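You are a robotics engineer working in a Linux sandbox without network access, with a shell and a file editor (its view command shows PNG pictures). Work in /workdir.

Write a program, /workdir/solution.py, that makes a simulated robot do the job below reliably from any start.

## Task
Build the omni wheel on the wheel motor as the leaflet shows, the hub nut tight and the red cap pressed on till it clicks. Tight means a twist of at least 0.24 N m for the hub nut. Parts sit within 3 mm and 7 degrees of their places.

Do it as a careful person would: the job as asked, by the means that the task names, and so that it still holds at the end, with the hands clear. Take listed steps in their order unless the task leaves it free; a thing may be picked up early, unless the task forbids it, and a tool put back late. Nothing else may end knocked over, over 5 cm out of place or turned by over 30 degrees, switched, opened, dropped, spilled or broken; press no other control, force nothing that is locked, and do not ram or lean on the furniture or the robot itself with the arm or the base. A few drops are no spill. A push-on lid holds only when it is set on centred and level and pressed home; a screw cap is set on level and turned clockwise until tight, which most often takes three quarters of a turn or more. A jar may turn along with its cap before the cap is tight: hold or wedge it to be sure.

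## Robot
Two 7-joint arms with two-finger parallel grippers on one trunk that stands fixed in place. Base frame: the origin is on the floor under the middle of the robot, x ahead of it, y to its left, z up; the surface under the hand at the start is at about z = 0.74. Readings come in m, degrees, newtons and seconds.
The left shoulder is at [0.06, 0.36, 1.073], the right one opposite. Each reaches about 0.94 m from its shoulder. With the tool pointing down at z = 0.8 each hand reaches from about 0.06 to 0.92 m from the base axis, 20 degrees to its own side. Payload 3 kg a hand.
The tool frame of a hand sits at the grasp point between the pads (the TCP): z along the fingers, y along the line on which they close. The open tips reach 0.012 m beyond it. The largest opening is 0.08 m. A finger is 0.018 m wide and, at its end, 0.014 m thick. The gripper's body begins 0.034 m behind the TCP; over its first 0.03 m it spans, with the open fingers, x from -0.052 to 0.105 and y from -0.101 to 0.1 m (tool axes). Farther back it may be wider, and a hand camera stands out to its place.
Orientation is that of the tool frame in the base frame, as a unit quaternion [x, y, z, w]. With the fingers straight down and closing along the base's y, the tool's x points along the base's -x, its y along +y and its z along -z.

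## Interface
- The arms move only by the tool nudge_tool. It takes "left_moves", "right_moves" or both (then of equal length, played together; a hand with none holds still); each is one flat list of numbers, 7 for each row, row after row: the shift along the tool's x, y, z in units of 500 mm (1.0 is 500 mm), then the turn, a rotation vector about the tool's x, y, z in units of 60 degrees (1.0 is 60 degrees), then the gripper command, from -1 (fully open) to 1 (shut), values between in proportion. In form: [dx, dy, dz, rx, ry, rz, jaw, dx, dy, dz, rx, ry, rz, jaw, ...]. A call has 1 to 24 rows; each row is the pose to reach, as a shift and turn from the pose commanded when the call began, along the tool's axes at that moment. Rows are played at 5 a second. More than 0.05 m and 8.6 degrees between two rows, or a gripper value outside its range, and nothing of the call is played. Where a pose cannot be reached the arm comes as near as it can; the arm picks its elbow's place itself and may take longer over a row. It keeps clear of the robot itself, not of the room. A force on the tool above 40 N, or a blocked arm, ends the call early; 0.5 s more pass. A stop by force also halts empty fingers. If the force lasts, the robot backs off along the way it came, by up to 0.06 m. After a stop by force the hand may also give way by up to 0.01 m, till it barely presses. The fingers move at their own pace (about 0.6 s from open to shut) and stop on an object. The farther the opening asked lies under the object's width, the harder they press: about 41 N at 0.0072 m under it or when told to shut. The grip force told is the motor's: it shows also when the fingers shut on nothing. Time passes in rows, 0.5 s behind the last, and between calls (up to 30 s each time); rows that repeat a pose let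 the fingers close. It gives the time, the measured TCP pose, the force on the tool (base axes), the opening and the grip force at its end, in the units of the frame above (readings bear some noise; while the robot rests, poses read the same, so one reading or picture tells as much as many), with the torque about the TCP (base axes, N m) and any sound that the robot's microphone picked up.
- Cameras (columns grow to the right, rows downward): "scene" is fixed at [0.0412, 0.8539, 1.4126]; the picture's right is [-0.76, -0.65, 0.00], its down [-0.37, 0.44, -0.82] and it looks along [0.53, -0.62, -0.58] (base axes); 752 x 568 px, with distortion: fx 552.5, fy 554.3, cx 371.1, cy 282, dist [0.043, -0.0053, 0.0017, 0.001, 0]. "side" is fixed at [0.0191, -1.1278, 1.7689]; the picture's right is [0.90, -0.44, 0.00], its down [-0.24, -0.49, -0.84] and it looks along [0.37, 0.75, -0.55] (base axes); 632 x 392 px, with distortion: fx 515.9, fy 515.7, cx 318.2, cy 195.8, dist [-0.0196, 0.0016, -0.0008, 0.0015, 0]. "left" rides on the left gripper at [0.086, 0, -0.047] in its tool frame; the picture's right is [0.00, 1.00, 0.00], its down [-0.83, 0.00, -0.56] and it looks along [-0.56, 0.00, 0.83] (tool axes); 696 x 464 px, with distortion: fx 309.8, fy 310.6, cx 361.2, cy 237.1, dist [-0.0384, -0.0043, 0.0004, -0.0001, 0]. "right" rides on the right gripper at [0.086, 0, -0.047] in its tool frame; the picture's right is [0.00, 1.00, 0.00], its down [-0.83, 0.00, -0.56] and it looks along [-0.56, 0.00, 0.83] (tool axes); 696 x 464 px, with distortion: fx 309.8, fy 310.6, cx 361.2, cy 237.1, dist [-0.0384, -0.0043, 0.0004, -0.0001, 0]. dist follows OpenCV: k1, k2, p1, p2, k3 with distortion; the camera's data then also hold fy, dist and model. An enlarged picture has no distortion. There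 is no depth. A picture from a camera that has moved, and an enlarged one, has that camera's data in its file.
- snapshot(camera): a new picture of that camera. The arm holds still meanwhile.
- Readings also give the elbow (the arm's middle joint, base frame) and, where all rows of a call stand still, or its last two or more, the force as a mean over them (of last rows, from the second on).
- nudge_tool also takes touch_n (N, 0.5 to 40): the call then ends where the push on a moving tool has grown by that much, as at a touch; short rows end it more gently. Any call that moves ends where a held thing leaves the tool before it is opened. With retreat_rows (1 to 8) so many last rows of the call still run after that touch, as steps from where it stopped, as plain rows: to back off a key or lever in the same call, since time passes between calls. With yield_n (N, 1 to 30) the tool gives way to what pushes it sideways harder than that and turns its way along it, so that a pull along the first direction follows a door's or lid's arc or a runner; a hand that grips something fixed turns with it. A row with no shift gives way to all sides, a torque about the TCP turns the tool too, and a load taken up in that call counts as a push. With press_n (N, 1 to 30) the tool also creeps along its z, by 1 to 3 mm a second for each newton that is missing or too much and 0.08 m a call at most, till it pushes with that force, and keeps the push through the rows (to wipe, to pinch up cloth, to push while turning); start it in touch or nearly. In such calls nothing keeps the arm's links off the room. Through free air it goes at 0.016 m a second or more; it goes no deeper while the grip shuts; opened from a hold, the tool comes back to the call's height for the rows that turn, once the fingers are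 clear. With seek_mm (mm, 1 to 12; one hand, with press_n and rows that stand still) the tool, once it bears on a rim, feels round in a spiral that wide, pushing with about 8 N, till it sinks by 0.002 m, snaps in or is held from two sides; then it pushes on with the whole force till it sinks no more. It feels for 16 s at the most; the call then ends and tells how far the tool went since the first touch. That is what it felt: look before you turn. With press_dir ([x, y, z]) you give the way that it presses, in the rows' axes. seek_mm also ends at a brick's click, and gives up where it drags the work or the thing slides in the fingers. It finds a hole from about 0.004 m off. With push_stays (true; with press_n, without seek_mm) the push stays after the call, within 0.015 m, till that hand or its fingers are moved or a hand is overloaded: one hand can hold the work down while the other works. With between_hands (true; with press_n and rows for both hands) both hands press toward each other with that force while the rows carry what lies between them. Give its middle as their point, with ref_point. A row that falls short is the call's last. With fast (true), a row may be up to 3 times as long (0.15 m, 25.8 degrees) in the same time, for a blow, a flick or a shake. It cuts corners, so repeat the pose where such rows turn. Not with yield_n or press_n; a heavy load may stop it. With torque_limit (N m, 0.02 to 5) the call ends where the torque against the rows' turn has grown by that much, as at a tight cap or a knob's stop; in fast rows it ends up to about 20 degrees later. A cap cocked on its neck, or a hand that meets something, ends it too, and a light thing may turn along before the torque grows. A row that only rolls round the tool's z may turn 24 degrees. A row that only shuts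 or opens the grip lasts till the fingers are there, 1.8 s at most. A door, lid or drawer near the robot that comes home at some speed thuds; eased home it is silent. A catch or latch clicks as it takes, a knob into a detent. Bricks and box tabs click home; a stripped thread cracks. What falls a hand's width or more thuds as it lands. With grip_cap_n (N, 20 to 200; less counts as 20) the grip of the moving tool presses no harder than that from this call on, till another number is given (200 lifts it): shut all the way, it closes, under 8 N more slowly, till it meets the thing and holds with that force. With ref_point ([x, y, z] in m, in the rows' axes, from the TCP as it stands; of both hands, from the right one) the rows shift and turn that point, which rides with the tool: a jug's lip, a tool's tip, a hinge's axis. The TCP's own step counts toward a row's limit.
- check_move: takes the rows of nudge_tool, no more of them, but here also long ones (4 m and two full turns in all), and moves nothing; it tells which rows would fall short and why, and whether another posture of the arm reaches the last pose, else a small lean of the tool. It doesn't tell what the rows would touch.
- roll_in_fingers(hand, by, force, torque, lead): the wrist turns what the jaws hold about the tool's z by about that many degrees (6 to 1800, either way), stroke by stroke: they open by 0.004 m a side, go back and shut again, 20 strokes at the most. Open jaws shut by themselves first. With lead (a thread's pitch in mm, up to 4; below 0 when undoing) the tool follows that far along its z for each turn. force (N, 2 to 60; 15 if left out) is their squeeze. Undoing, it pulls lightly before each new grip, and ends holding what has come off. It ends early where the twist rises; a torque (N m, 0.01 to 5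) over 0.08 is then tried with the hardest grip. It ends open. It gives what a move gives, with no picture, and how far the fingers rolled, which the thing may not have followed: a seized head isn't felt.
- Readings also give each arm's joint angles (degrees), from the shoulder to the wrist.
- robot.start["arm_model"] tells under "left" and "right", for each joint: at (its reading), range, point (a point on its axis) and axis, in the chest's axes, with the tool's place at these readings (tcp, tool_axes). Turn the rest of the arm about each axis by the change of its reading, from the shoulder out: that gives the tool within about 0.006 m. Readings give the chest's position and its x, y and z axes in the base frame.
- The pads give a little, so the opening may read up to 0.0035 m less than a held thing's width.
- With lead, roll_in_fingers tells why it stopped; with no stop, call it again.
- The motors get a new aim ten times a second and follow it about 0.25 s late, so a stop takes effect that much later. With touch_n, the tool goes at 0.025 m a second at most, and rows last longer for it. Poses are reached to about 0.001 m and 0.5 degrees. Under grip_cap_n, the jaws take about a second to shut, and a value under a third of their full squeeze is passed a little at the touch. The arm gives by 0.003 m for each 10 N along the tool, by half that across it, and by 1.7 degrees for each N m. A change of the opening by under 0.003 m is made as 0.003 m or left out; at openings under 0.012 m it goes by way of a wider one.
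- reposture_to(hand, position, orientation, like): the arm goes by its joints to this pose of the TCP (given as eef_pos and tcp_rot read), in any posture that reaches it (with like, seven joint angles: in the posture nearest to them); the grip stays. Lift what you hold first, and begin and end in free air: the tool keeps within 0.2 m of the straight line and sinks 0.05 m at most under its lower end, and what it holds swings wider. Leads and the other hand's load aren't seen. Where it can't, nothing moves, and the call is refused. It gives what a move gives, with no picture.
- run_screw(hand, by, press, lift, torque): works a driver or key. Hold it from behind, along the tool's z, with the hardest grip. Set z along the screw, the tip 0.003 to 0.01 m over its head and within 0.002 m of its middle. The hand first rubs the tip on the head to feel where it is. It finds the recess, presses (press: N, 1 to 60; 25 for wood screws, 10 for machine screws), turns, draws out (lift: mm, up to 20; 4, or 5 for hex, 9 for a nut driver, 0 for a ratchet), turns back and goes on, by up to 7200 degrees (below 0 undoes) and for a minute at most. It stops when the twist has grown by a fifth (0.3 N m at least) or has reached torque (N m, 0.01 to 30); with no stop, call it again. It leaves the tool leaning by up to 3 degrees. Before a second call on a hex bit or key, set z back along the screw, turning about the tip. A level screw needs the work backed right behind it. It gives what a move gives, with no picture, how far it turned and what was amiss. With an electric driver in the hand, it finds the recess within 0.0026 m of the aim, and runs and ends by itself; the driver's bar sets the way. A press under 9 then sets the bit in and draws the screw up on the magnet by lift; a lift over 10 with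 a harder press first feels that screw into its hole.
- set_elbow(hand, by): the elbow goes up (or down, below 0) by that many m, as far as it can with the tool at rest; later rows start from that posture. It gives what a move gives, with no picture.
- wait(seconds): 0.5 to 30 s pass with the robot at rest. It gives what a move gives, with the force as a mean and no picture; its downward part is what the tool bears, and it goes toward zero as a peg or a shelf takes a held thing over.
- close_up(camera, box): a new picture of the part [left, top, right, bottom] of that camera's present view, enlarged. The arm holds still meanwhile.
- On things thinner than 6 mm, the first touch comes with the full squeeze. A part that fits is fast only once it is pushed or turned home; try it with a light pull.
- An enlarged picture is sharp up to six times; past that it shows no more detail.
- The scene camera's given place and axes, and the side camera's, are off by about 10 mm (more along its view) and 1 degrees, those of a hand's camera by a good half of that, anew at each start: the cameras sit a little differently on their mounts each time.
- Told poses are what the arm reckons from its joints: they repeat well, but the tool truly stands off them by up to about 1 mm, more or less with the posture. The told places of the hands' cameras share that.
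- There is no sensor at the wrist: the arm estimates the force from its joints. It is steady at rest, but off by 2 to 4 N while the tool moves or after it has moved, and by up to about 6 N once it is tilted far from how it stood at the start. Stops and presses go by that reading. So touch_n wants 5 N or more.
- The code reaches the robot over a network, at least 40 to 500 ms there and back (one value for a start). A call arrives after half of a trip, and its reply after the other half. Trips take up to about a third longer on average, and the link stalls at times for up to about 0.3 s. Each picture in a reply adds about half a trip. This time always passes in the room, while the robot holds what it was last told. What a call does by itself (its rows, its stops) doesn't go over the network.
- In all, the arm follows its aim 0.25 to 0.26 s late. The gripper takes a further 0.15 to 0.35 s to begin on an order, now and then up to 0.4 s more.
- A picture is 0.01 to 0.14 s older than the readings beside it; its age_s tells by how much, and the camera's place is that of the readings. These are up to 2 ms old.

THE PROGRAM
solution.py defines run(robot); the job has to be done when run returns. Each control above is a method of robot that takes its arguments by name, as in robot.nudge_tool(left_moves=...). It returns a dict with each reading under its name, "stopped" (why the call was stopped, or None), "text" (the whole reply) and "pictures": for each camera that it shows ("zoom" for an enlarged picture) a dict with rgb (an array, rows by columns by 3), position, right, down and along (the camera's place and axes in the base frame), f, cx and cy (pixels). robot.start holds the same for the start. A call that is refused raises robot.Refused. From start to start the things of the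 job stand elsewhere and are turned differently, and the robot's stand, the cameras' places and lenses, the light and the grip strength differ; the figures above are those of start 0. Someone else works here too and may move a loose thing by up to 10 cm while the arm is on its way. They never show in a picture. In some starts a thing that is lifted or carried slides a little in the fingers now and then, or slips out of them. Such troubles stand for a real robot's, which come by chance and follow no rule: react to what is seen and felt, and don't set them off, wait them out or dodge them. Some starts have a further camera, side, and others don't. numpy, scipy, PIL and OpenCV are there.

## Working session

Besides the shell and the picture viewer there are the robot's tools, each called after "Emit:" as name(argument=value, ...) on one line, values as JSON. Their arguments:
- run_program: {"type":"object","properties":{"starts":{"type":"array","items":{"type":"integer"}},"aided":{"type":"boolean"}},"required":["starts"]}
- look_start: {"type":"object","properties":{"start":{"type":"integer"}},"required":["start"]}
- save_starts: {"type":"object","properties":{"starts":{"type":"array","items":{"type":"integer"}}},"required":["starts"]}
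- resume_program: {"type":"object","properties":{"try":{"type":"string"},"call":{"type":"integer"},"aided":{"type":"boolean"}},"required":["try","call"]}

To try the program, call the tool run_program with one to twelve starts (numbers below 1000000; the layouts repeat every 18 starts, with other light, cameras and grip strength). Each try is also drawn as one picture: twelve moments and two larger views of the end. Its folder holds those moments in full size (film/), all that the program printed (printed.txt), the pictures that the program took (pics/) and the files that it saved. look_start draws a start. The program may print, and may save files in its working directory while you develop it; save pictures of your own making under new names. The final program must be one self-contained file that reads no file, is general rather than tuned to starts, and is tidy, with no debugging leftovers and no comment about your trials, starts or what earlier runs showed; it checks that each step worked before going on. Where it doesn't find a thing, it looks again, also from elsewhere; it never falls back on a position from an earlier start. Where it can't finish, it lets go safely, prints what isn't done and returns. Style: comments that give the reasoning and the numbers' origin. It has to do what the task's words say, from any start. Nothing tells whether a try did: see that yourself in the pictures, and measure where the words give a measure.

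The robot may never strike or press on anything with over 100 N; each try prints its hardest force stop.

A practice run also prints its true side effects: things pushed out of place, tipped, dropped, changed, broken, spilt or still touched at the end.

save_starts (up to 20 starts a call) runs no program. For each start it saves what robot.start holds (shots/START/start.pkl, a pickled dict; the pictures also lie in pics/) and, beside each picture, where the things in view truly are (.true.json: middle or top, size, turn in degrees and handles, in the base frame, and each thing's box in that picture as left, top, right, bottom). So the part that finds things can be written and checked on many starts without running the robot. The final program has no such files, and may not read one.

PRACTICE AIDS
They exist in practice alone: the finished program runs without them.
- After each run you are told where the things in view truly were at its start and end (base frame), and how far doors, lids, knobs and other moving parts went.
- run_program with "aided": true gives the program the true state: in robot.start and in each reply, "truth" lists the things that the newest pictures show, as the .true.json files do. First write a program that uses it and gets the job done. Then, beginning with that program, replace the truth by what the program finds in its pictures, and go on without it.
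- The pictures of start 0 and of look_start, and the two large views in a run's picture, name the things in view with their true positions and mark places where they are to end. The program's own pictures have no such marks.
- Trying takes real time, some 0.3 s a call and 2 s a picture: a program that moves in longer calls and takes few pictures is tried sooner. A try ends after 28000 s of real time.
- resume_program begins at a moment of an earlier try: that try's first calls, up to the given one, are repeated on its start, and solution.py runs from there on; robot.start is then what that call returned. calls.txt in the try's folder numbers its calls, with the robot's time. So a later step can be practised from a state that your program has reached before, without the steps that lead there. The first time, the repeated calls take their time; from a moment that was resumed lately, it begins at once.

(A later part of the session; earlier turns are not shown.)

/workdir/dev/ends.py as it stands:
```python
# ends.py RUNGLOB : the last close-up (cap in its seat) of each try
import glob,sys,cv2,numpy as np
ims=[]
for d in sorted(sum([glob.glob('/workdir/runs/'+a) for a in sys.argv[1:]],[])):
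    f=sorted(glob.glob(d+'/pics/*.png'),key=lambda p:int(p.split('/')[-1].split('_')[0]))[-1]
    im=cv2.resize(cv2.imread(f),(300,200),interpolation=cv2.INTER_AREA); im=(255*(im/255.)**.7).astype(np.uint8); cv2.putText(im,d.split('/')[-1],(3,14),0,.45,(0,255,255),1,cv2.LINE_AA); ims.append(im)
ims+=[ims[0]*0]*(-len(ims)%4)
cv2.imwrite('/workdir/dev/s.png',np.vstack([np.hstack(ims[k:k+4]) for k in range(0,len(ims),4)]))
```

Emit:
run_program(starts=[78,79,80,81,82,83,84,85,86,87,88,89])

```text
start 78: the program ran to its end; ended at 937 s after 564 calls; force stops 0; side effects: none; picture: runs/038_start78/film.png
truly, at the start (base frame, m): blue star plate middle [0.535, 0.37, 0.746], turned -90.0 degrees; white star plate middle [0.368, 0.46, 0.751], turned 178.0 degrees; orange star plate middle [0.692, 0.49, 0.747], turned -89.0 degrees; rubber roller middle [0.498, -0.004, 0.759], turned 3.0 degrees; rubber roller middle [0.499, -0.046, 0.759], turned 3.0 degrees; rubber roller middle [0.501, -0.088, 0.759], turned 3.0 degrees; rubber roller middle [0.503, -0.13, 0.759], turned 3.0 degrees; rubber roller middle [0.505, -0.172, 0.759], turned 3.0 degrees; rubber roller middle [0.507, -0.214, 0.759], turned 3.0 degrees; rubber roller middle [0.565, -0.001, 0.759], turned 3.0 degrees; rubber roller middle [0.567, -0.043, 0.759], turned 3.0 degrees; rubber roller middle [0.569, -0.085, 0.759], turned 3.0 degrees; rubber roller middle [0.571, -0.127, 0.759], turned 3.0 degrees; rubber roller middle [0.573, -0.169, 0.759], turned 3.0 degrees; rubber roller middle [0.575, -0.211, 0.759], turned 3.0 degrees; drive dowel middle [0.761, -0.108, 0.772], turned -114.0 degrees
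truly, at the end (base frame, m): blue star plate middle [0.565, 0.189, 0.798], turned -88.0 degrees; white star plate middle [0.565, 0.19, 0.815], turned 92.0 degrees; orange star plate middle [0.565, 0.19, 0.833], turned -88.0 degrees; rubber roller middle [0.532, 0.242, 0.801], turned 32.0 degrees; rubber roller middle [0.594, 0.244, 0.801], turned -28.0 degrees; rubber roller middle [0.503, 0.187, 0.801], turned 92.0 degrees; rubber roller middle [0.627, 0.191, 0.801], turned 92.0 degrees; rubber roller middle [0.536, 0.135, 0.801], turned -28.0 degrees; rubber roller middle [0.598, 0.137, 0.801], turned 32.0 degrees; rubber roller middle [0.563, 0.251, 0.823], turned 2.0 degrees; rubber roller middle [0.511, 0.219, 0.823], turned 62.0 degrees; rubber roller middle [0.617, 0.223, 0.823], turned -58.0 degrees; rubber roller middle [0.513, 0.157, 0.823], turned -58.0 degrees; rubber roller middle [0.62, 0.161, 0.823], turned 62.0 degrees; rubber roller middle [0.567, 0.128, 0.823], turned 2.0 degrees; drive dowel middle [0.566, 0.171, 0.81], turned -105.0 degrees
The wheel is built, the nut is tight and the cap has clicked.

start 79: the program ran to its end; ended at 972 s after 582 calls; force stops 1, the hardest at 40 N; side effects: none; picture: runs/038_start79/film.png
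truly, at the start (base frame, m): blue star plate middle [0.628, 0.198, 0.746], turned 98.0 degrees; white star plate middle [0.595, 0.502, 0.751], turned -151.0 degrees; orange star plate middle [0.866, 0.356, 0.747], turned 90.0 degrees; rubber roller middle [0.562, -0.083, 0.759], turned 9.0 degrees; rubber roller middle [0.568, -0.125, 0.759], turned 9.0 degrees; rubber roller middle [0.575, -0.166, 0.759], turned 9.0 degrees; rubber roller middle [0.582, -0.208, 0.759], turned 9.0 degrees; rubber roller middle [0.589, -0.249, 0.759], turned 9.0 degrees; rubber roller middle [0.595, -0.29, 0.759], turned 9.0 degrees; rubber roller middle [0.629, -0.072, 0.759], turned 9.0 degrees; rubber roller middle [0.636, -0.114, 0.759], turned 9.0 degrees; rubber roller middle [0.642, -0.155, 0.759], turned 9.0 degrees; rubber roller middle [0.649, -0.197, 0.759], turned 9.0 degrees; rubber roller middle [0.656, -0.238, 0.759], turned 9.0 degrees; rubber roller middle [0.662, -0.28, 0.759], turned 9.0 degrees; drive dowel middle [0.752, -0.135, 0.772], turned -69.0 degrees
truly, at the end (base frame, m): blue star plate middle [0.715, 0.04, 0.798], turned 90.0 degrees; white star plate middle [0.715, 0.04, 0.815], turned 90.0 degrees; orange star plate middle [0.715, 0.04, 0.833], turned 90.0 degrees; rubber roller middle [0.653, 0.041, 0.801], turned 90.0 degrees; rubber roller middle [0.777, 0.04, 0.801], turned -90.0 degrees; rubber roller middle [0.684, -0.013, 0.801], turned -30.0 degrees; rubber roller middle [0.715, -0.022, 0.823], turned 0.0 degrees; rubber roller middle [0.662, 0.009, 0.823], turned -60.0 degrees; rubber roller middle [0.746, -0.013, 0.801], turned 30.0 degrees; rubber roller middle [0.684, 0.095, 0.801], turned 30.0 degrees; rubber roller middle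 [0.746, 0.094, 0.801], turned -30.0 degrees; rubber roller middle [0.715, 0.102, 0.823], turned 0.0 degrees; rubber roller middle [0.769, 0.071, 0.823], turned -60.0 degrees; rubber roller middle [0.768, 0.009, 0.823], turned 60.0 degrees; rubber roller middle [0.661, 0.071, 0.823], turned 60.0 degrees; drive dowel middle [0.715, 0.059, 0.81], turned -45.0 degrees
The wheel is built, the nut is tight and the cap has clicked.

start 80: the program ran to its end; ended at 908 s after 567 calls; force stops 0; side effects: none; picture: runs/038_start80/film.png
truly, at the start (base frame, m): blue star plate middle [0.441, 0.176, 0.746], turned 35.0 degrees; white star plate middle [0.378, 0.465, 0.751], turned -105.0 degrees; orange star plate middle [0.637, 0.354, 0.747], turned -170.0 degrees; rubber roller middle [0.345, -0.032, 0.759], turned 31.0 degrees; rubber roller middle [0.367, -0.068, 0.759], turned 31.0 degrees; rubber roller middle [0.389, -0.103, 0.759], turned 31.0 degrees; rubber roller middle [0.411, -0.139, 0.759], turned 31.0 degrees; rubber roller middle [0.433, -0.175, 0.759], turned 31.0 degrees; rubber roller middle [0.455, -0.211, 0.759], turned 31.0 degrees; rubber roller middle [0.403, 0.004, 0.759], turned 31.0 degrees; rubber roller middle [0.425, -0.032, 0.759], turned 31.0 degrees; rubber roller middle [0.447, -0.068, 0.759], turned 31.0 degrees; rubber roller middle [0.469, -0.104, 0.759], turned 31.0 degrees; rubber roller middle [0.491, -0.14, 0.759], turned 31.0 degrees; rubber roller middle [0.513, -0.175, 0.759], turned 31.0 degrees; drive dowel middle [0.645, -0.199, 0.772], turned -105.0 degrees
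truly, at the end (base frame, m): blue star plate middle [0.565, 0.04, 0.798], turned 92.0 degrees; white star plate middle [0.565, 0.04, 0.815], turned -88.0 degrees; orange star plate middle [0.565, 0.04, 0.833], turned 92.0 degrees; rubber roller middle [0.594, 0.094, 0.801], turned -28.0 degrees; rubber roller middle [0.51, 0.068, 0.823], turned 62.0 degrees; rubber roller middle [0.562, 0.102, 0.823], turned 2.0 degrees; rubber roller middle [0.513, 0.007, 0.823], turned 122.0 degrees; rubber roller middle [0.568, -0.022, 0.823], turned 3.0 degrees; rubber roller middle [0.532, 0.092, 0.801], turned 32.0 degrees; rubber roller middle [0.627, 0.042, 0.801], turned 92.0 degrees; rubber roller middle [0.598, -0.013, 0.801], turned 32.0 degrees; rubber roller middle [0.536, -0.015, 0.801], turned -28.0 degrees; rubber roller middle [0.503, 0.037, 0.801], turned 92.0 degrees; rubber roller middle [0.617, 0.073, 0.823], turned -58.0 degrees; rubber roller middle [0.62, 0.011, 0.823], turned 63.0 degrees; drive dowel middle [0.565, 0.021, 0.81], turned -121.0 degrees
The wheel is built, the nut is tight and the cap has clicked.

start 81: the program ran to its end; ended at 1166 s after 551 calls; force stops 0; side effects: none; picture: runs/038_start81/film.png
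truly, at the start (base frame, m): blue star plate middle [0.51, 0.289, 0.746], turned -165.0 degrees; white star plate middle [0.475, 0.508, 0.751], turned 86.0 degrees; orange star plate middle [0.721, 0.405, 0.747], turned -76.0 degrees; rubber roller middle [0.575, -0.013, 0.759], turned -16.0 degrees; rubber roller middle [0.563, -0.054, 0.759], turned -16.0 degrees; rubber roller middle [0.551, -0.094, 0.759], turned -16.0 degrees; rubber roller middle [0.54, -0.134, 0.759], turned -16.0 degrees; rubber roller middle [0.528, -0.175, 0.759], turned -16.0 degrees; rubber roller middle [0.517, -0.215, 0.759], turned -16.0 degrees; rubber roller middle [0.64, -0.032, 0.759], turned -16.0 degrees; rubber roller middle [0.628, -0.073, 0.759], turned -16.0 degrees; rubber roller middle [0.617, -0.113, 0.759], turned -16.0 degrees; rubber roller middle [0.605, -0.153, 0.759], turned -16.0 degrees; rubber roller middle [0.594, -0.194, 0.759], turned -16.0 degrees; rubber roller middle [0.582, -0.234, 0.759], turned -16.0 degrees; drive dowel middle [0.75, -0.123, 0.772], turned -96.0 degrees
truly, at the end (base frame, m): blue star plate middle [0.665, 0.14, 0.798], turned -90.0 degrees; white star plate middle [0.665, 0.14, 0.815], turned 90.0 degrees; orange star plate middle [0.665, 0.14, 0.833], turned -90.0 degrees; rubber roller middle [0.695, 0.193, 0.801], turned -29.0 degrees; rubber roller middle [0.603, 0.139, 0.801], turned 90.0 degrees; rubber roller middle [0.727, 0.14, 0.801], turned -90.0 degrees; rubber roller middle [0.664, 0.202, 0.823], turned 0.0 degrees; rubber roller middle [0.697, 0.086, 0.801], turned 31.0 degrees; rubber roller middle [0.634, 0.086, 0.801], turned -29.0 degrees; rubber roller middle [0.633, 0.193, 0.801], turned 31.0 degrees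; rubber roller middle [0.611, 0.171, 0.823], turned 60.0 degrees; rubber roller middle [0.718, 0.171, 0.823], turned -59.0 degrees; rubber roller middle [0.718, 0.109, 0.823], turned -120.0 degrees; rubber roller middle [0.611, 0.109, 0.823], turned -60.0 degrees; rubber roller middle [0.665, 0.078, 0.823], turned 0.0 degrees; drive dowel middle [0.665, 0.121, 0.81], turned -15.0 degrees
The wheel is built, the nut is tight and the cap has clicked.

start 82: the program ran to its end; ended at 1110 s after 565 calls; force stops 0; side effects: none; picture: runs/038_start82/film.png
truly, at the start (base frame, m): blue star plate middle [0.67, 0.223, 0.746], turned 3.0 degrees; white star plate middle [0.572, 0.428, 0.751], turned -61.0 degrees; orange star plate middle [0.851, 0.233, 0.747], turned 177.0 degrees; rubber roller middle [0.633, -0.107, 0.759], turned -20.0 degrees; rubber roller middle [0.619, -0.146, 0.759], turned -20.0 degrees; rubber roller middle [0.604, -0.186, 0.759], turned -20.0 degrees; rubber roller middle [0.589, -0.225, 0.759], turned -20.0 degrees; rubber roller middle [0.575, -0.264, 0.759], turned -20.0 degrees; rubber roller middle [0.56, -0.304, 0.759], turned -20.0 degrees; rubber roller middle [0.697, -0.13, 0.759], turned -20.0 degrees; rubber roller middle [0.682, -0.17, 0.759], turned -20.0 degrees; rubber roller middle [0.668, -0.209, 0.759], turned -20.0 degrees; rubber roller middle [0.653, -0.249, 0.759], turned -20.0 degrees; rubber roller middle [0.639, -0.288, 0.759], turned -20.0 degrees; rubber roller middle [0.624, -0.327, 0.759], turned -20.0 degrees; drive dowel middle [0.814, -0.133, 0.772], turned -103.0 degrees
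truly, at the end (base frame, m): blue star plate middle [0.715, 0.04, 0.798], turned -90.0 degrees; white star plate middle [0.715, 0.04, 0.815], turned -91.0 degrees; orange star plate middle [0.715, 0.04, 0.833], turned -91.0 degrees; rubber roller middle [0.684, -0.014, 0.801], turned -30.0 degrees; rubber roller middle [0.746, 0.093, 0.801], turned -30.0 degrees; rubber roller middle [0.777, 0.04, 0.801], turned -90.0 degrees; rubber roller middle [0.714, -0.022, 0.823], turned -1.0 degrees; rubber roller middle [0.684, 0.094, 0.801], turned -150.0 degrees; rubber roller middle [0.653, 0.04, 0.801], turned -90.0 degrees; rubber roller middle [0.746, -0.014, 0.801], turned 30.0 degrees; rubber roller middle [0.769, 0.07, 0.823], turned -61.0 degrees; rubber roller middle [0.715, 0.102, 0.823], turned 179.0 degrees; rubber roller middle [0.768, 0.008, 0.823], turned 59.0 degrees; rubber roller middle [0.662, 0.071, 0.823], turned -121.0 degrees; rubber roller middle [0.661, 0.009, 0.823], turned -61.0 degrees; drive dowel middle [0.715, 0.021, 0.81], turned -76.0 degrees
The wheel is built, the nut is tight and the cap has clicked.

start 83: the program ran to its end; ended at 933 s after 557 calls; force stops 0; side effects: none; picture: runs/038_start83/film.png
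truly, at the start (base frame, m): blue star plate middle [0.566, 0.305, 0.746], turned -96.0 degrees; white star plate middle [0.372, 0.4, 0.751], turned 22.0 degrees; orange star plate middle [0.822, 0.378, 0.747], turned 113.0 degrees; rubber roller middle [0.511, -0.015, 0.759], turned -12.0 degrees; rubber roller middle [0.502, -0.056, 0.759], turned -12.0 degrees; rubber roller middle [0.493, -0.097, 0.759], turned -12.0 degrees; rubber roller middle [0.484, -0.138, 0.759], turned -12.0 degrees; rubber roller middle [0.475, -0.179, 0.759], turned -12.0 degrees; rubber roller middle [0.467, -0.221, 0.759], turned -12.0 degrees; rubber roller middle [0.577, -0.03, 0.759], turned -12.0 degrees; rubber roller middle [0.569, -0.071, 0.759], turned -12.0 degrees; rubber roller middle [0.56, -0.112, 0.759], turned -12.0 degrees; rubber roller middle [0.551, -0.153, 0.759], turned -12.0 degrees; rubber roller middle [0.542, -0.194, 0.759], turned -12.0 degrees; rubber roller middle [0.533, -0.235, 0.759], turned -12.0 degrees; drive dowel middle [0.738, -0.069, 0.772], turned -78.0 degrees
truly, at the end (base frame, m): blue star plate middle [0.615, 0.089, 0.798], turned -89.0 degrees; white star plate middle [0.615, 0.09, 0.815], turned -89.0 degrees; orange star plate middle [0.615, 0.09, 0.833], turned 91.0 degrees; rubber roller middle [0.647, 0.036, 0.801], turned 31.0 degrees; rubber roller middle [0.677, 0.09, 0.801], turned 91.0 degrees; rubber roller middle [0.645, 0.144, 0.801], turned -29.0 degrees; rubber roller middle [0.615, 0.152, 0.823], turned 1.0 degrees; rubber roller middle [0.583, 0.142, 0.801], turned -149.0 degrees; rubber roller middle [0.616, 0.028, 0.823], turned 1.0 degrees; rubber roller middle [0.585, 0.035, 0.801], turned -29.0 degrees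; rubber roller middle [0.553, 0.089, 0.801], turned -89.0 degrees; rubber roller middle [0.561, 0.119, 0.823], turned 61.0 degrees; rubber roller middle [0.668, 0.122, 0.823], turned 122.0 degrees; rubber roller middle [0.562, 0.058, 0.823], turned -59.0 degrees; rubber roller middle [0.669, 0.06, 0.823], turned 61.0 degrees; drive dowel middle [0.615, 0.071, 0.81], turned -29.0 degrees
The wheel is built, the nut is tight and the cap has clicked.

start 84: the program ran to its end; ended at 885 s after 539 calls; force stops 0; side effects: none; picture: runs/038_start84/film.png
truly, at the start (base frame, m): blue star plate middle [0.438, 0.185, 0.746], turned 170.0 degrees; white star plate middle [0.573, 0.44, 0.751], turned 178.0 degrees; orange star plate middle [0.63, 0.238, 0.747], turned -104.0 degrees; rubber roller middle [0.485, -0.1, 0.759], turned -9.0 degrees; rubber roller middle [0.479, -0.142, 0.759], turned -9.0 degrees; rubber roller middle [0.472, -0.183, 0.759], turned -9.0 degrees; rubber roller middle [0.466, -0.225, 0.759], turned -9.0 degrees; rubber roller middle [0.459, -0.266, 0.759], turned -9.0 degrees; rubber roller middle [0.453, -0.308, 0.759], turned -9.0 degrees; rubber roller middle [0.552, -0.111, 0.759], turned -9.0 degrees; rubber roller middle [0.546, -0.152, 0.759], turned -9.0 degrees; rubber roller middle [0.539, -0.194, 0.759], turned -9.0 degrees; rubber roller middle [0.533, -0.235, 0.759], turned -9.0 degrees; rubber roller middle [0.526, -0.277, 0.759], turned -9.0 degrees; rubber roller middle [0.52, -0.318, 0.759], turned -9.0 degrees; drive dowel middle [0.83, -0.176, 0.772], turned -97.0 degrees
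truly, at the end (base frame, m): blue star plate middle [0.615, 0.04, 0.798], turned 91.0 degrees; white star plate middle [0.615, 0.04, 0.815], turned 91.0 degrees; orange star plate middle [0.615, 0.04, 0.833], turned -89.0 degrees; rubber roller middle [0.646, 0.094, 0.801], turned -30.0 degrees; rubber roller middle [0.553, 0.038, 0.801], turned -89.0 degrees; rubber roller middle [0.677, 0.04, 0.801], turned 91.0 degrees; rubber roller middle [0.583, 0.093, 0.801], turned -149.0 degrees; rubber roller middle [0.669, 0.009, 0.823], turned 61.0 degrees; rubber roller middle [0.668, 0.072, 0.823], turned 121.0 degrees; rubber roller middle [0.585, -0.015, 0.801], turned -29.0 degrees; rubber roller middle [0.614, 0.101, 0.823], turned 1.0 degrees; rubber roller middle [0.561, 0.07, 0.823], turned -120.0 degrees; rubber roller middle [0.562, 0.008, 0.823], turned -59.0 degrees; rubber roller middle [0.616, -0.022, 0.823], turned 1.0 degrees; rubber roller middle [0.646, -0.014, 0.801], turned 31.0 degrees; clamp collar middle [0.615, 0.04, 0.845], turned -78.0 degrees
The wheel is built, the nut is tight and the cap has clicked.

start 85: the program ran to its end; ended at 834 s after 543 calls; force stops 0; side effects: none; picture: runs/038_start85/film.png
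truly, at the start (base frame, m): blue star plate middle [0.426, 0.197, 0.746], turned 47.0 degrees; white star plate middle [0.423, 0.498, 0.751], turned -75.0 degrees; orange star plate middle [0.675, 0.395, 0.747], turned -117.0 degrees; rubber roller middle [0.433, -0.038, 0.759], turned -13.0 degrees; rubber roller middle [0.423, -0.079, 0.759], turned -13.0 degrees; rubber roller middle [0.413, -0.12, 0.759], turned -13.0 degrees; rubber roller middle [0.403, -0.161, 0.759], turned -13.0 degrees; rubber roller middle [0.394, -0.202, 0.759], turned -13.0 degrees; rubber roller middle [0.384, -0.243, 0.759], turned -13.0 degrees; rubber roller middle [0.499, -0.054, 0.759], turned -13.0 degrees; rubber roller middle [0.489, -0.095, 0.759], turned -13.0 degrees; rubber roller middle [0.479, -0.136, 0.759], turned -13.0 degrees; rubber roller middle [0.469, -0.177, 0.759], turned -13.0 degrees; rubber roller middle [0.46, -0.218, 0.759], turned -13.0 degrees; rubber roller middle [0.45, -0.258, 0.759], turned -13.0 degrees; drive dowel middle [0.669, -0.159, 0.772], turned -78.0 degrees
truly, at the end (base frame, m): blue star plate middle [0.565, 0.09, 0.798], turned 91.0 degrees; white star plate middle [0.565, 0.09, 0.815], turned -89.0 degrees; orange star plate middle [0.565, 0.09, 0.833], turned -89.0 degrees; rubber roller middle [0.598, 0.037, 0.801], turned 32.0 degrees; rubber roller middle [0.503, 0.088, 0.801], turned -88.0 degrees; rubber roller middle [0.533, 0.142, 0.801], turned 31.0 degrees; rubber roller middle [0.564, 0.152, 0.823], turned 1.0 degrees; rubber roller middle [0.511, 0.119, 0.823], turned 61.0 degrees; rubber roller middle [0.513, 0.057, 0.823], turned -59.0 degrees; rubber roller middle [0.536, 0.035, 0.801], turned -29.0 degrees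; rubber roller middle [0.594, 0.144, 0.801], turned -29.0 degrees; rubber roller middle [0.618, 0.122, 0.823], turned -59.0 degrees; rubber roller middle [0.627, 0.092, 0.801], turned 91.0 degrees; rubber roller middle [0.567, 0.028, 0.823], turned 1.0 degrees; rubber roller middle [0.62, 0.06, 0.823], turned 62.0 degrees; drive dowel middle [0.565, 0.071, 0.81], turned -14.0 degrees
The wheel is built, the nut is tight and the cap has clicked.

start 86: the program ran to its end; ended at 1027 s after 569 calls; force stops 0; side effects: none; picture: runs/038_start86/film.png
truly, at the start (base frame, m): blue star plate middle [0.481, 0.317, 0.746], turned -112.0 degrees; white star plate middle [0.785, 0.345, 0.751], turned 73.0 degrees; orange star plate middle [0.748, 0.528, 0.747], turned 89.0 degrees; rubber roller middle [0.493, 0.122, 0.759], turned 2.0 degrees; rubber roller middle [0.494, 0.08, 0.759], turned 2.0 degrees; rubber roller middle [0.495, 0.038, 0.759], turned 2.0 degrees; rubber roller middle [0.496, -0.004, 0.759], turned 2.0 degrees; rubber roller middle [0.498, -0.046, 0.759], turned 2.0 degrees; rubber roller middle [0.499, -0.088, 0.759], turned 2.0 degrees; rubber roller middle [0.56, 0.124, 0.759], turned 2.0 degrees; rubber roller middle [0.562, 0.082, 0.759], turned 2.0 degrees; rubber roller middle [0.563, 0.04, 0.759], turned 2.0 degrees; rubber roller middle [0.564, -0.002, 0.759], turned 2.0 degrees; rubber roller middle [0.566, -0.044, 0.759], turned 2.0 degrees; rubber roller middle [0.567, -0.086, 0.759], turned 2.0 degrees; drive dowel middle [0.811, -0.088, 0.772], turned -128.0 degrees
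truly, at the end (base frame, m): blue star plate middle [0.665, 0.19, 0.798], turned -89.0 degrees; white star plate middle [0.665, 0.19, 0.815], turned 91.0 degrees; orange star plate middle [0.665, 0.19, 0.833], turned 92.0 degrees; rubber roller middle [0.726, 0.191, 0.801], turned -89.0 degrees; rubber roller middle [0.635, 0.136, 0.801], turned 151.0 degrees; rubber roller middle [0.697, 0.137, 0.801], turned -149.0 degrees; rubber roller middle [0.611, 0.219, 0.823], turned 61.0 degrees; rubber roller middle [0.664, 0.252, 0.823], turned 1.0 degrees; rubber roller middle [0.613, 0.157, 0.823], turned 122.0 degrees; rubber roller middle [0.633, 0.243, 0.801], turned 31.0 degrees; rubber roller middle [0.694, 0.244, 0.801], turned -29.0 degrees; rubber roller middle [0.603, 0.189, 0.801], turned 91.0 degrees; rubber roller middle [0.718, 0.223, 0.823], turned -59.0 degrees; rubber roller middle [0.72, 0.16, 0.823], turned -119.0 degrees; rubber roller middle [0.667, 0.128, 0.823], turned 1.0 degrees; drive dowel middle [0.665, 0.209, 0.81], turned -150.0 degrees
The wheel is built, the nut is tight and the cap has clicked.

start 87: the program ran to its end; ended at 916 s after 536 calls; force stops 0; side effects: none; picture: runs/038_start87/film.png
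truly, at the start (base frame, m): blue star plate middle [0.495, 0.245, 0.746], turned 116.0 degrees; white star plate middle [0.495, 0.531, 0.751], turned -14.0 degrees; orange star plate middle [0.682, 0.418, 0.747], turned -7.0 degrees; rubber roller middle [0.579, -0.08, 0.759], turned -12.0 degrees; rubber roller middle [0.571, -0.122, 0.759], turned -12.0 degrees; rubber roller middle [0.562, -0.163, 0.759], turned -12.0 degrees; rubber roller middle [0.554, -0.204, 0.759], turned -12.0 degrees; rubber roller middle [0.545, -0.245, 0.759], turned -12.0 degrees; rubber roller middle [0.537, -0.286, 0.759], turned -12.0 degrees; rubber roller middle [0.646, -0.094, 0.759], turned -12.0 degrees; rubber roller middle [0.637, -0.135, 0.759], turned -12.0 degrees; rubber roller middle [0.629, -0.176, 0.759], turned -12.0 degrees; rubber roller middle [0.62, -0.218, 0.759], turned -12.0 degrees; rubber roller middle [0.612, -0.259, 0.759], turned -12.0 degrees; rubber roller middle [0.603, -0.3, 0.759], turned -12.0 degrees; drive dowel middle [0.733, -0.219, 0.772], turned -83.0 degrees
truly, at the end (base frame, m): blue star plate middle [0.615, 0.09, 0.798], turned 91.0 degrees; white star plate middle [0.615, 0.09, 0.815], turned -89.0 degrees; orange star plate middle [0.615, 0.09, 0.833], turned -89.0 degrees; rubber roller middle [0.583, 0.143, 0.801], turned 31.0 degrees; rubber roller middle [0.614, 0.152, 0.823], turned 1.0 degrees; rubber roller middle [0.561, 0.121, 0.823], turned 61.0 degrees; rubber roller middle [0.553, 0.089, 0.801], turned -89.0 degrees; rubber roller middle [0.584, 0.036, 0.801], turned -29.0 degrees; rubber roller middle [0.646, 0.036, 0.801], turned 31.0 degrees; rubber roller middle [0.646, 0.143, 0.801], turned -30.0 degrees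; rubber roller middle [0.668, 0.122, 0.823], turned 121.0 degrees; rubber roller middle [0.562, 0.058, 0.823], turned -59.0 degrees; rubber roller middle [0.669, 0.06, 0.823], turned 61.0 degrees; rubber roller middle [0.616, 0.028, 0.823], turned 1.0 degrees; rubber roller middle [0.677, 0.09, 0.801], turned 91.0 degrees; drive dowel middle [0.615, 0.071, 0.81], turned -90.0 degrees
The wheel is built, the nut is tight and the cap has clicked.

start 88: the program ran to its end; ended at 953 s after 545 calls; force stops 0; side effects: none; picture: runs/038_start88/film.png
truly, at the start (base frame, m): blue star plate middle [0.468, 0.152, 0.746], turned -85.0 degrees; white star plate middle [0.414, 0.436, 0.751], turned 164.0 degrees; orange star plate middle [0.772, 0.307, 0.747], turned -21.0 degrees; rubber roller middle [0.452, -0.162, 0.759], turned 32.0 degrees; rubber roller middle [0.475, -0.198, 0.759], turned 32.0 degrees; rubber roller middle [0.497, -0.233, 0.759], turned 32.0 degrees; rubber roller middle [0.519, -0.269, 0.759], turned 32.0 degrees; rubber roller middle [0.541, -0.305, 0.759], turned 32.0 degrees; rubber roller middle [0.563, -0.34, 0.759], turned 32.0 degrees; rubber roller middle [0.51, -0.126, 0.759], turned 32.0 degrees; rubber roller middle [0.532, -0.162, 0.759], turned 32.0 degrees; rubber roller middle [0.554, -0.197, 0.759], turned 32.0 degrees; rubber roller middle [0.577, -0.233, 0.759], turned 32.0 degrees; rubber roller middle [0.599, -0.269, 0.759], turned 32.0 degrees; rubber roller middle [0.621, -0.304, 0.759], turned 32.0 degrees; drive dowel middle [0.741, -0.282, 0.772], turned -103.0 degrees
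truly, at the end (base frame, m): blue star plate middle [0.615, 0.04, 0.798], turned -90.0 degrees; white star plate middle [0.615, 0.04, 0.815], turned 90.0 degrees; orange star plate middle [0.615, 0.04, 0.833], turned -90.0 degrees; rubber roller middle [0.646, -0.013, 0.801], turned 30.0 degrees; rubber roller middle [0.584, -0.013, 0.801], turned -30.0 degrees; rubber roller middle [0.677, 0.041, 0.801], turned 90.0 degrees; rubber roller middle [0.553, 0.04, 0.801], turned 90.0 degrees; rubber roller middle [0.584, 0.094, 0.801], turned 30.0 degrees; rubber roller middle [0.668, 0.01, 0.823], turned 60.0 degrees; rubber roller middle [0.645, 0.094, 0.801], turned -30.0 degrees; rubber roller middle [0.562, 0.072, 0.823], turned 60.0 degrees; rubber roller middle [0.615, 0.102, 0.823], turned 0.0 degrees; rubber roller middle [0.615, -0.021, 0.823], turned 0.0 degrees; rubber roller middle [0.561, 0.01, 0.823], turned 120.0 degrees; rubber roller middle [0.669, 0.071, 0.823], turned 120.0 degrees; drive dowel middle [0.615, 0.021, 0.81], turned -105.0 degrees
The wheel is built, the nut is tight and the cap has clicked.

start 89: the program ran to its end; ended at 831 s after 530 calls; force stops 0; side effects: none; picture: runs/038_start89/film.png
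truly, at the start (base frame, m): blue star plate middle [0.352, 0.238, 0.746], turned -33.0 degrees; white star plate middle [0.391, 0.55, 0.751], turned 142.0 degrees; orange star plate middle [0.666, 0.448, 0.747], turned -6.0 degrees; rubber roller middle [0.529, 0.088, 0.759], turned -5.0 degrees; rubber roller middle [0.525, 0.046, 0.759], turned -5.0 degrees; rubber roller middle [0.521, 0.005, 0.759], turned -5.0 degrees; rubber roller middle [0.518, -0.037, 0.759], turned -5.0 degrees; rubber roller middle [0.514, -0.079, 0.759], turned -5.0 degrees; rubber roller middle [0.51, -0.121, 0.759], turned -5.0 degrees; rubber roller middle [0.597, 0.082, 0.759], turned -5.0 degrees; rubber roller middle [0.593, 0.04, 0.759], turned -5.0 degrees; rubber roller middle [0.589, -0.001, 0.759], turned -5.0 degrees; rubber roller middle [0.585, -0.043, 0.759], turned -5.0 degrees; rubber roller middle [0.582, -0.085, 0.759], turned -5.0 degrees; rubber roller middle [0.578, -0.127, 0.759], turned -5.0 degrees; drive dowel middle [0.736, 0.009, 0.772], turned -119.0 degrees
truly, at the end (base frame, m): blue star plate middle [0.565, 0.19, 0.798], turned -90.0 degrees; white star plate middle [0.565, 0.19, 0.815], turned 90.0 degrees; orange star plate middle [0.565, 0.19, 0.833], turned -89.0 degrees; rubber roller middle [0.596, 0.243, 0.801], turned -29.0 degrees; rubber roller middle [0.504, 0.189, 0.801], turned 90.0 degrees; rubber roller middle [0.565, 0.252, 0.823], turned 1.0 degrees; rubber roller middle [0.511, 0.221, 0.823], turned 60.0 degrees; rubber roller middle [0.627, 0.19, 0.801], turned 90.0 degrees; rubber roller middle [0.596, 0.136, 0.801], turned 30.0 degrees; rubber roller middle [0.534, 0.243, 0.801], turned 30.0 degrees; rubber roller middle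 [0.535, 0.136, 0.801], turned -30.0 degrees; rubber roller middle [0.618, 0.221, 0.823], turned -60.0 degrees; rubber roller middle [0.512, 0.159, 0.823], turned 120.0 degrees; rubber roller middle [0.619, 0.16, 0.823], turned 60.0 degrees; rubber roller middle [0.565, 0.129, 0.823], turned 1.0 degrees; drive dowel middle [0.565, 0.209, 0.81], turned -122.0 degrees
The wheel is built, the nut is tight and the cap has clicked.
```

```bash
cd /workdir; python3 dev/ends.py '038*'; ls runs/038_start78; head -5 runs/038_start78/calls.txt; cat runs/038*/calls.txt | cut -d' ' -f4- | sort | uniq -c
```

```text
calls.txt
film
film.png
pics
printed.txt
solution.py
1 3.4 s nudge_tool
2 3.6 s check_move
3 4.9 s nudge_tool
4 5.0 s snapshot
5 5.8 s close_up
    881 check_move
   1205 close_up
   3671 nudge_tool
     21 reposture_to
     24 roll_in_fingers
     56 snapshot
    790 wait
```

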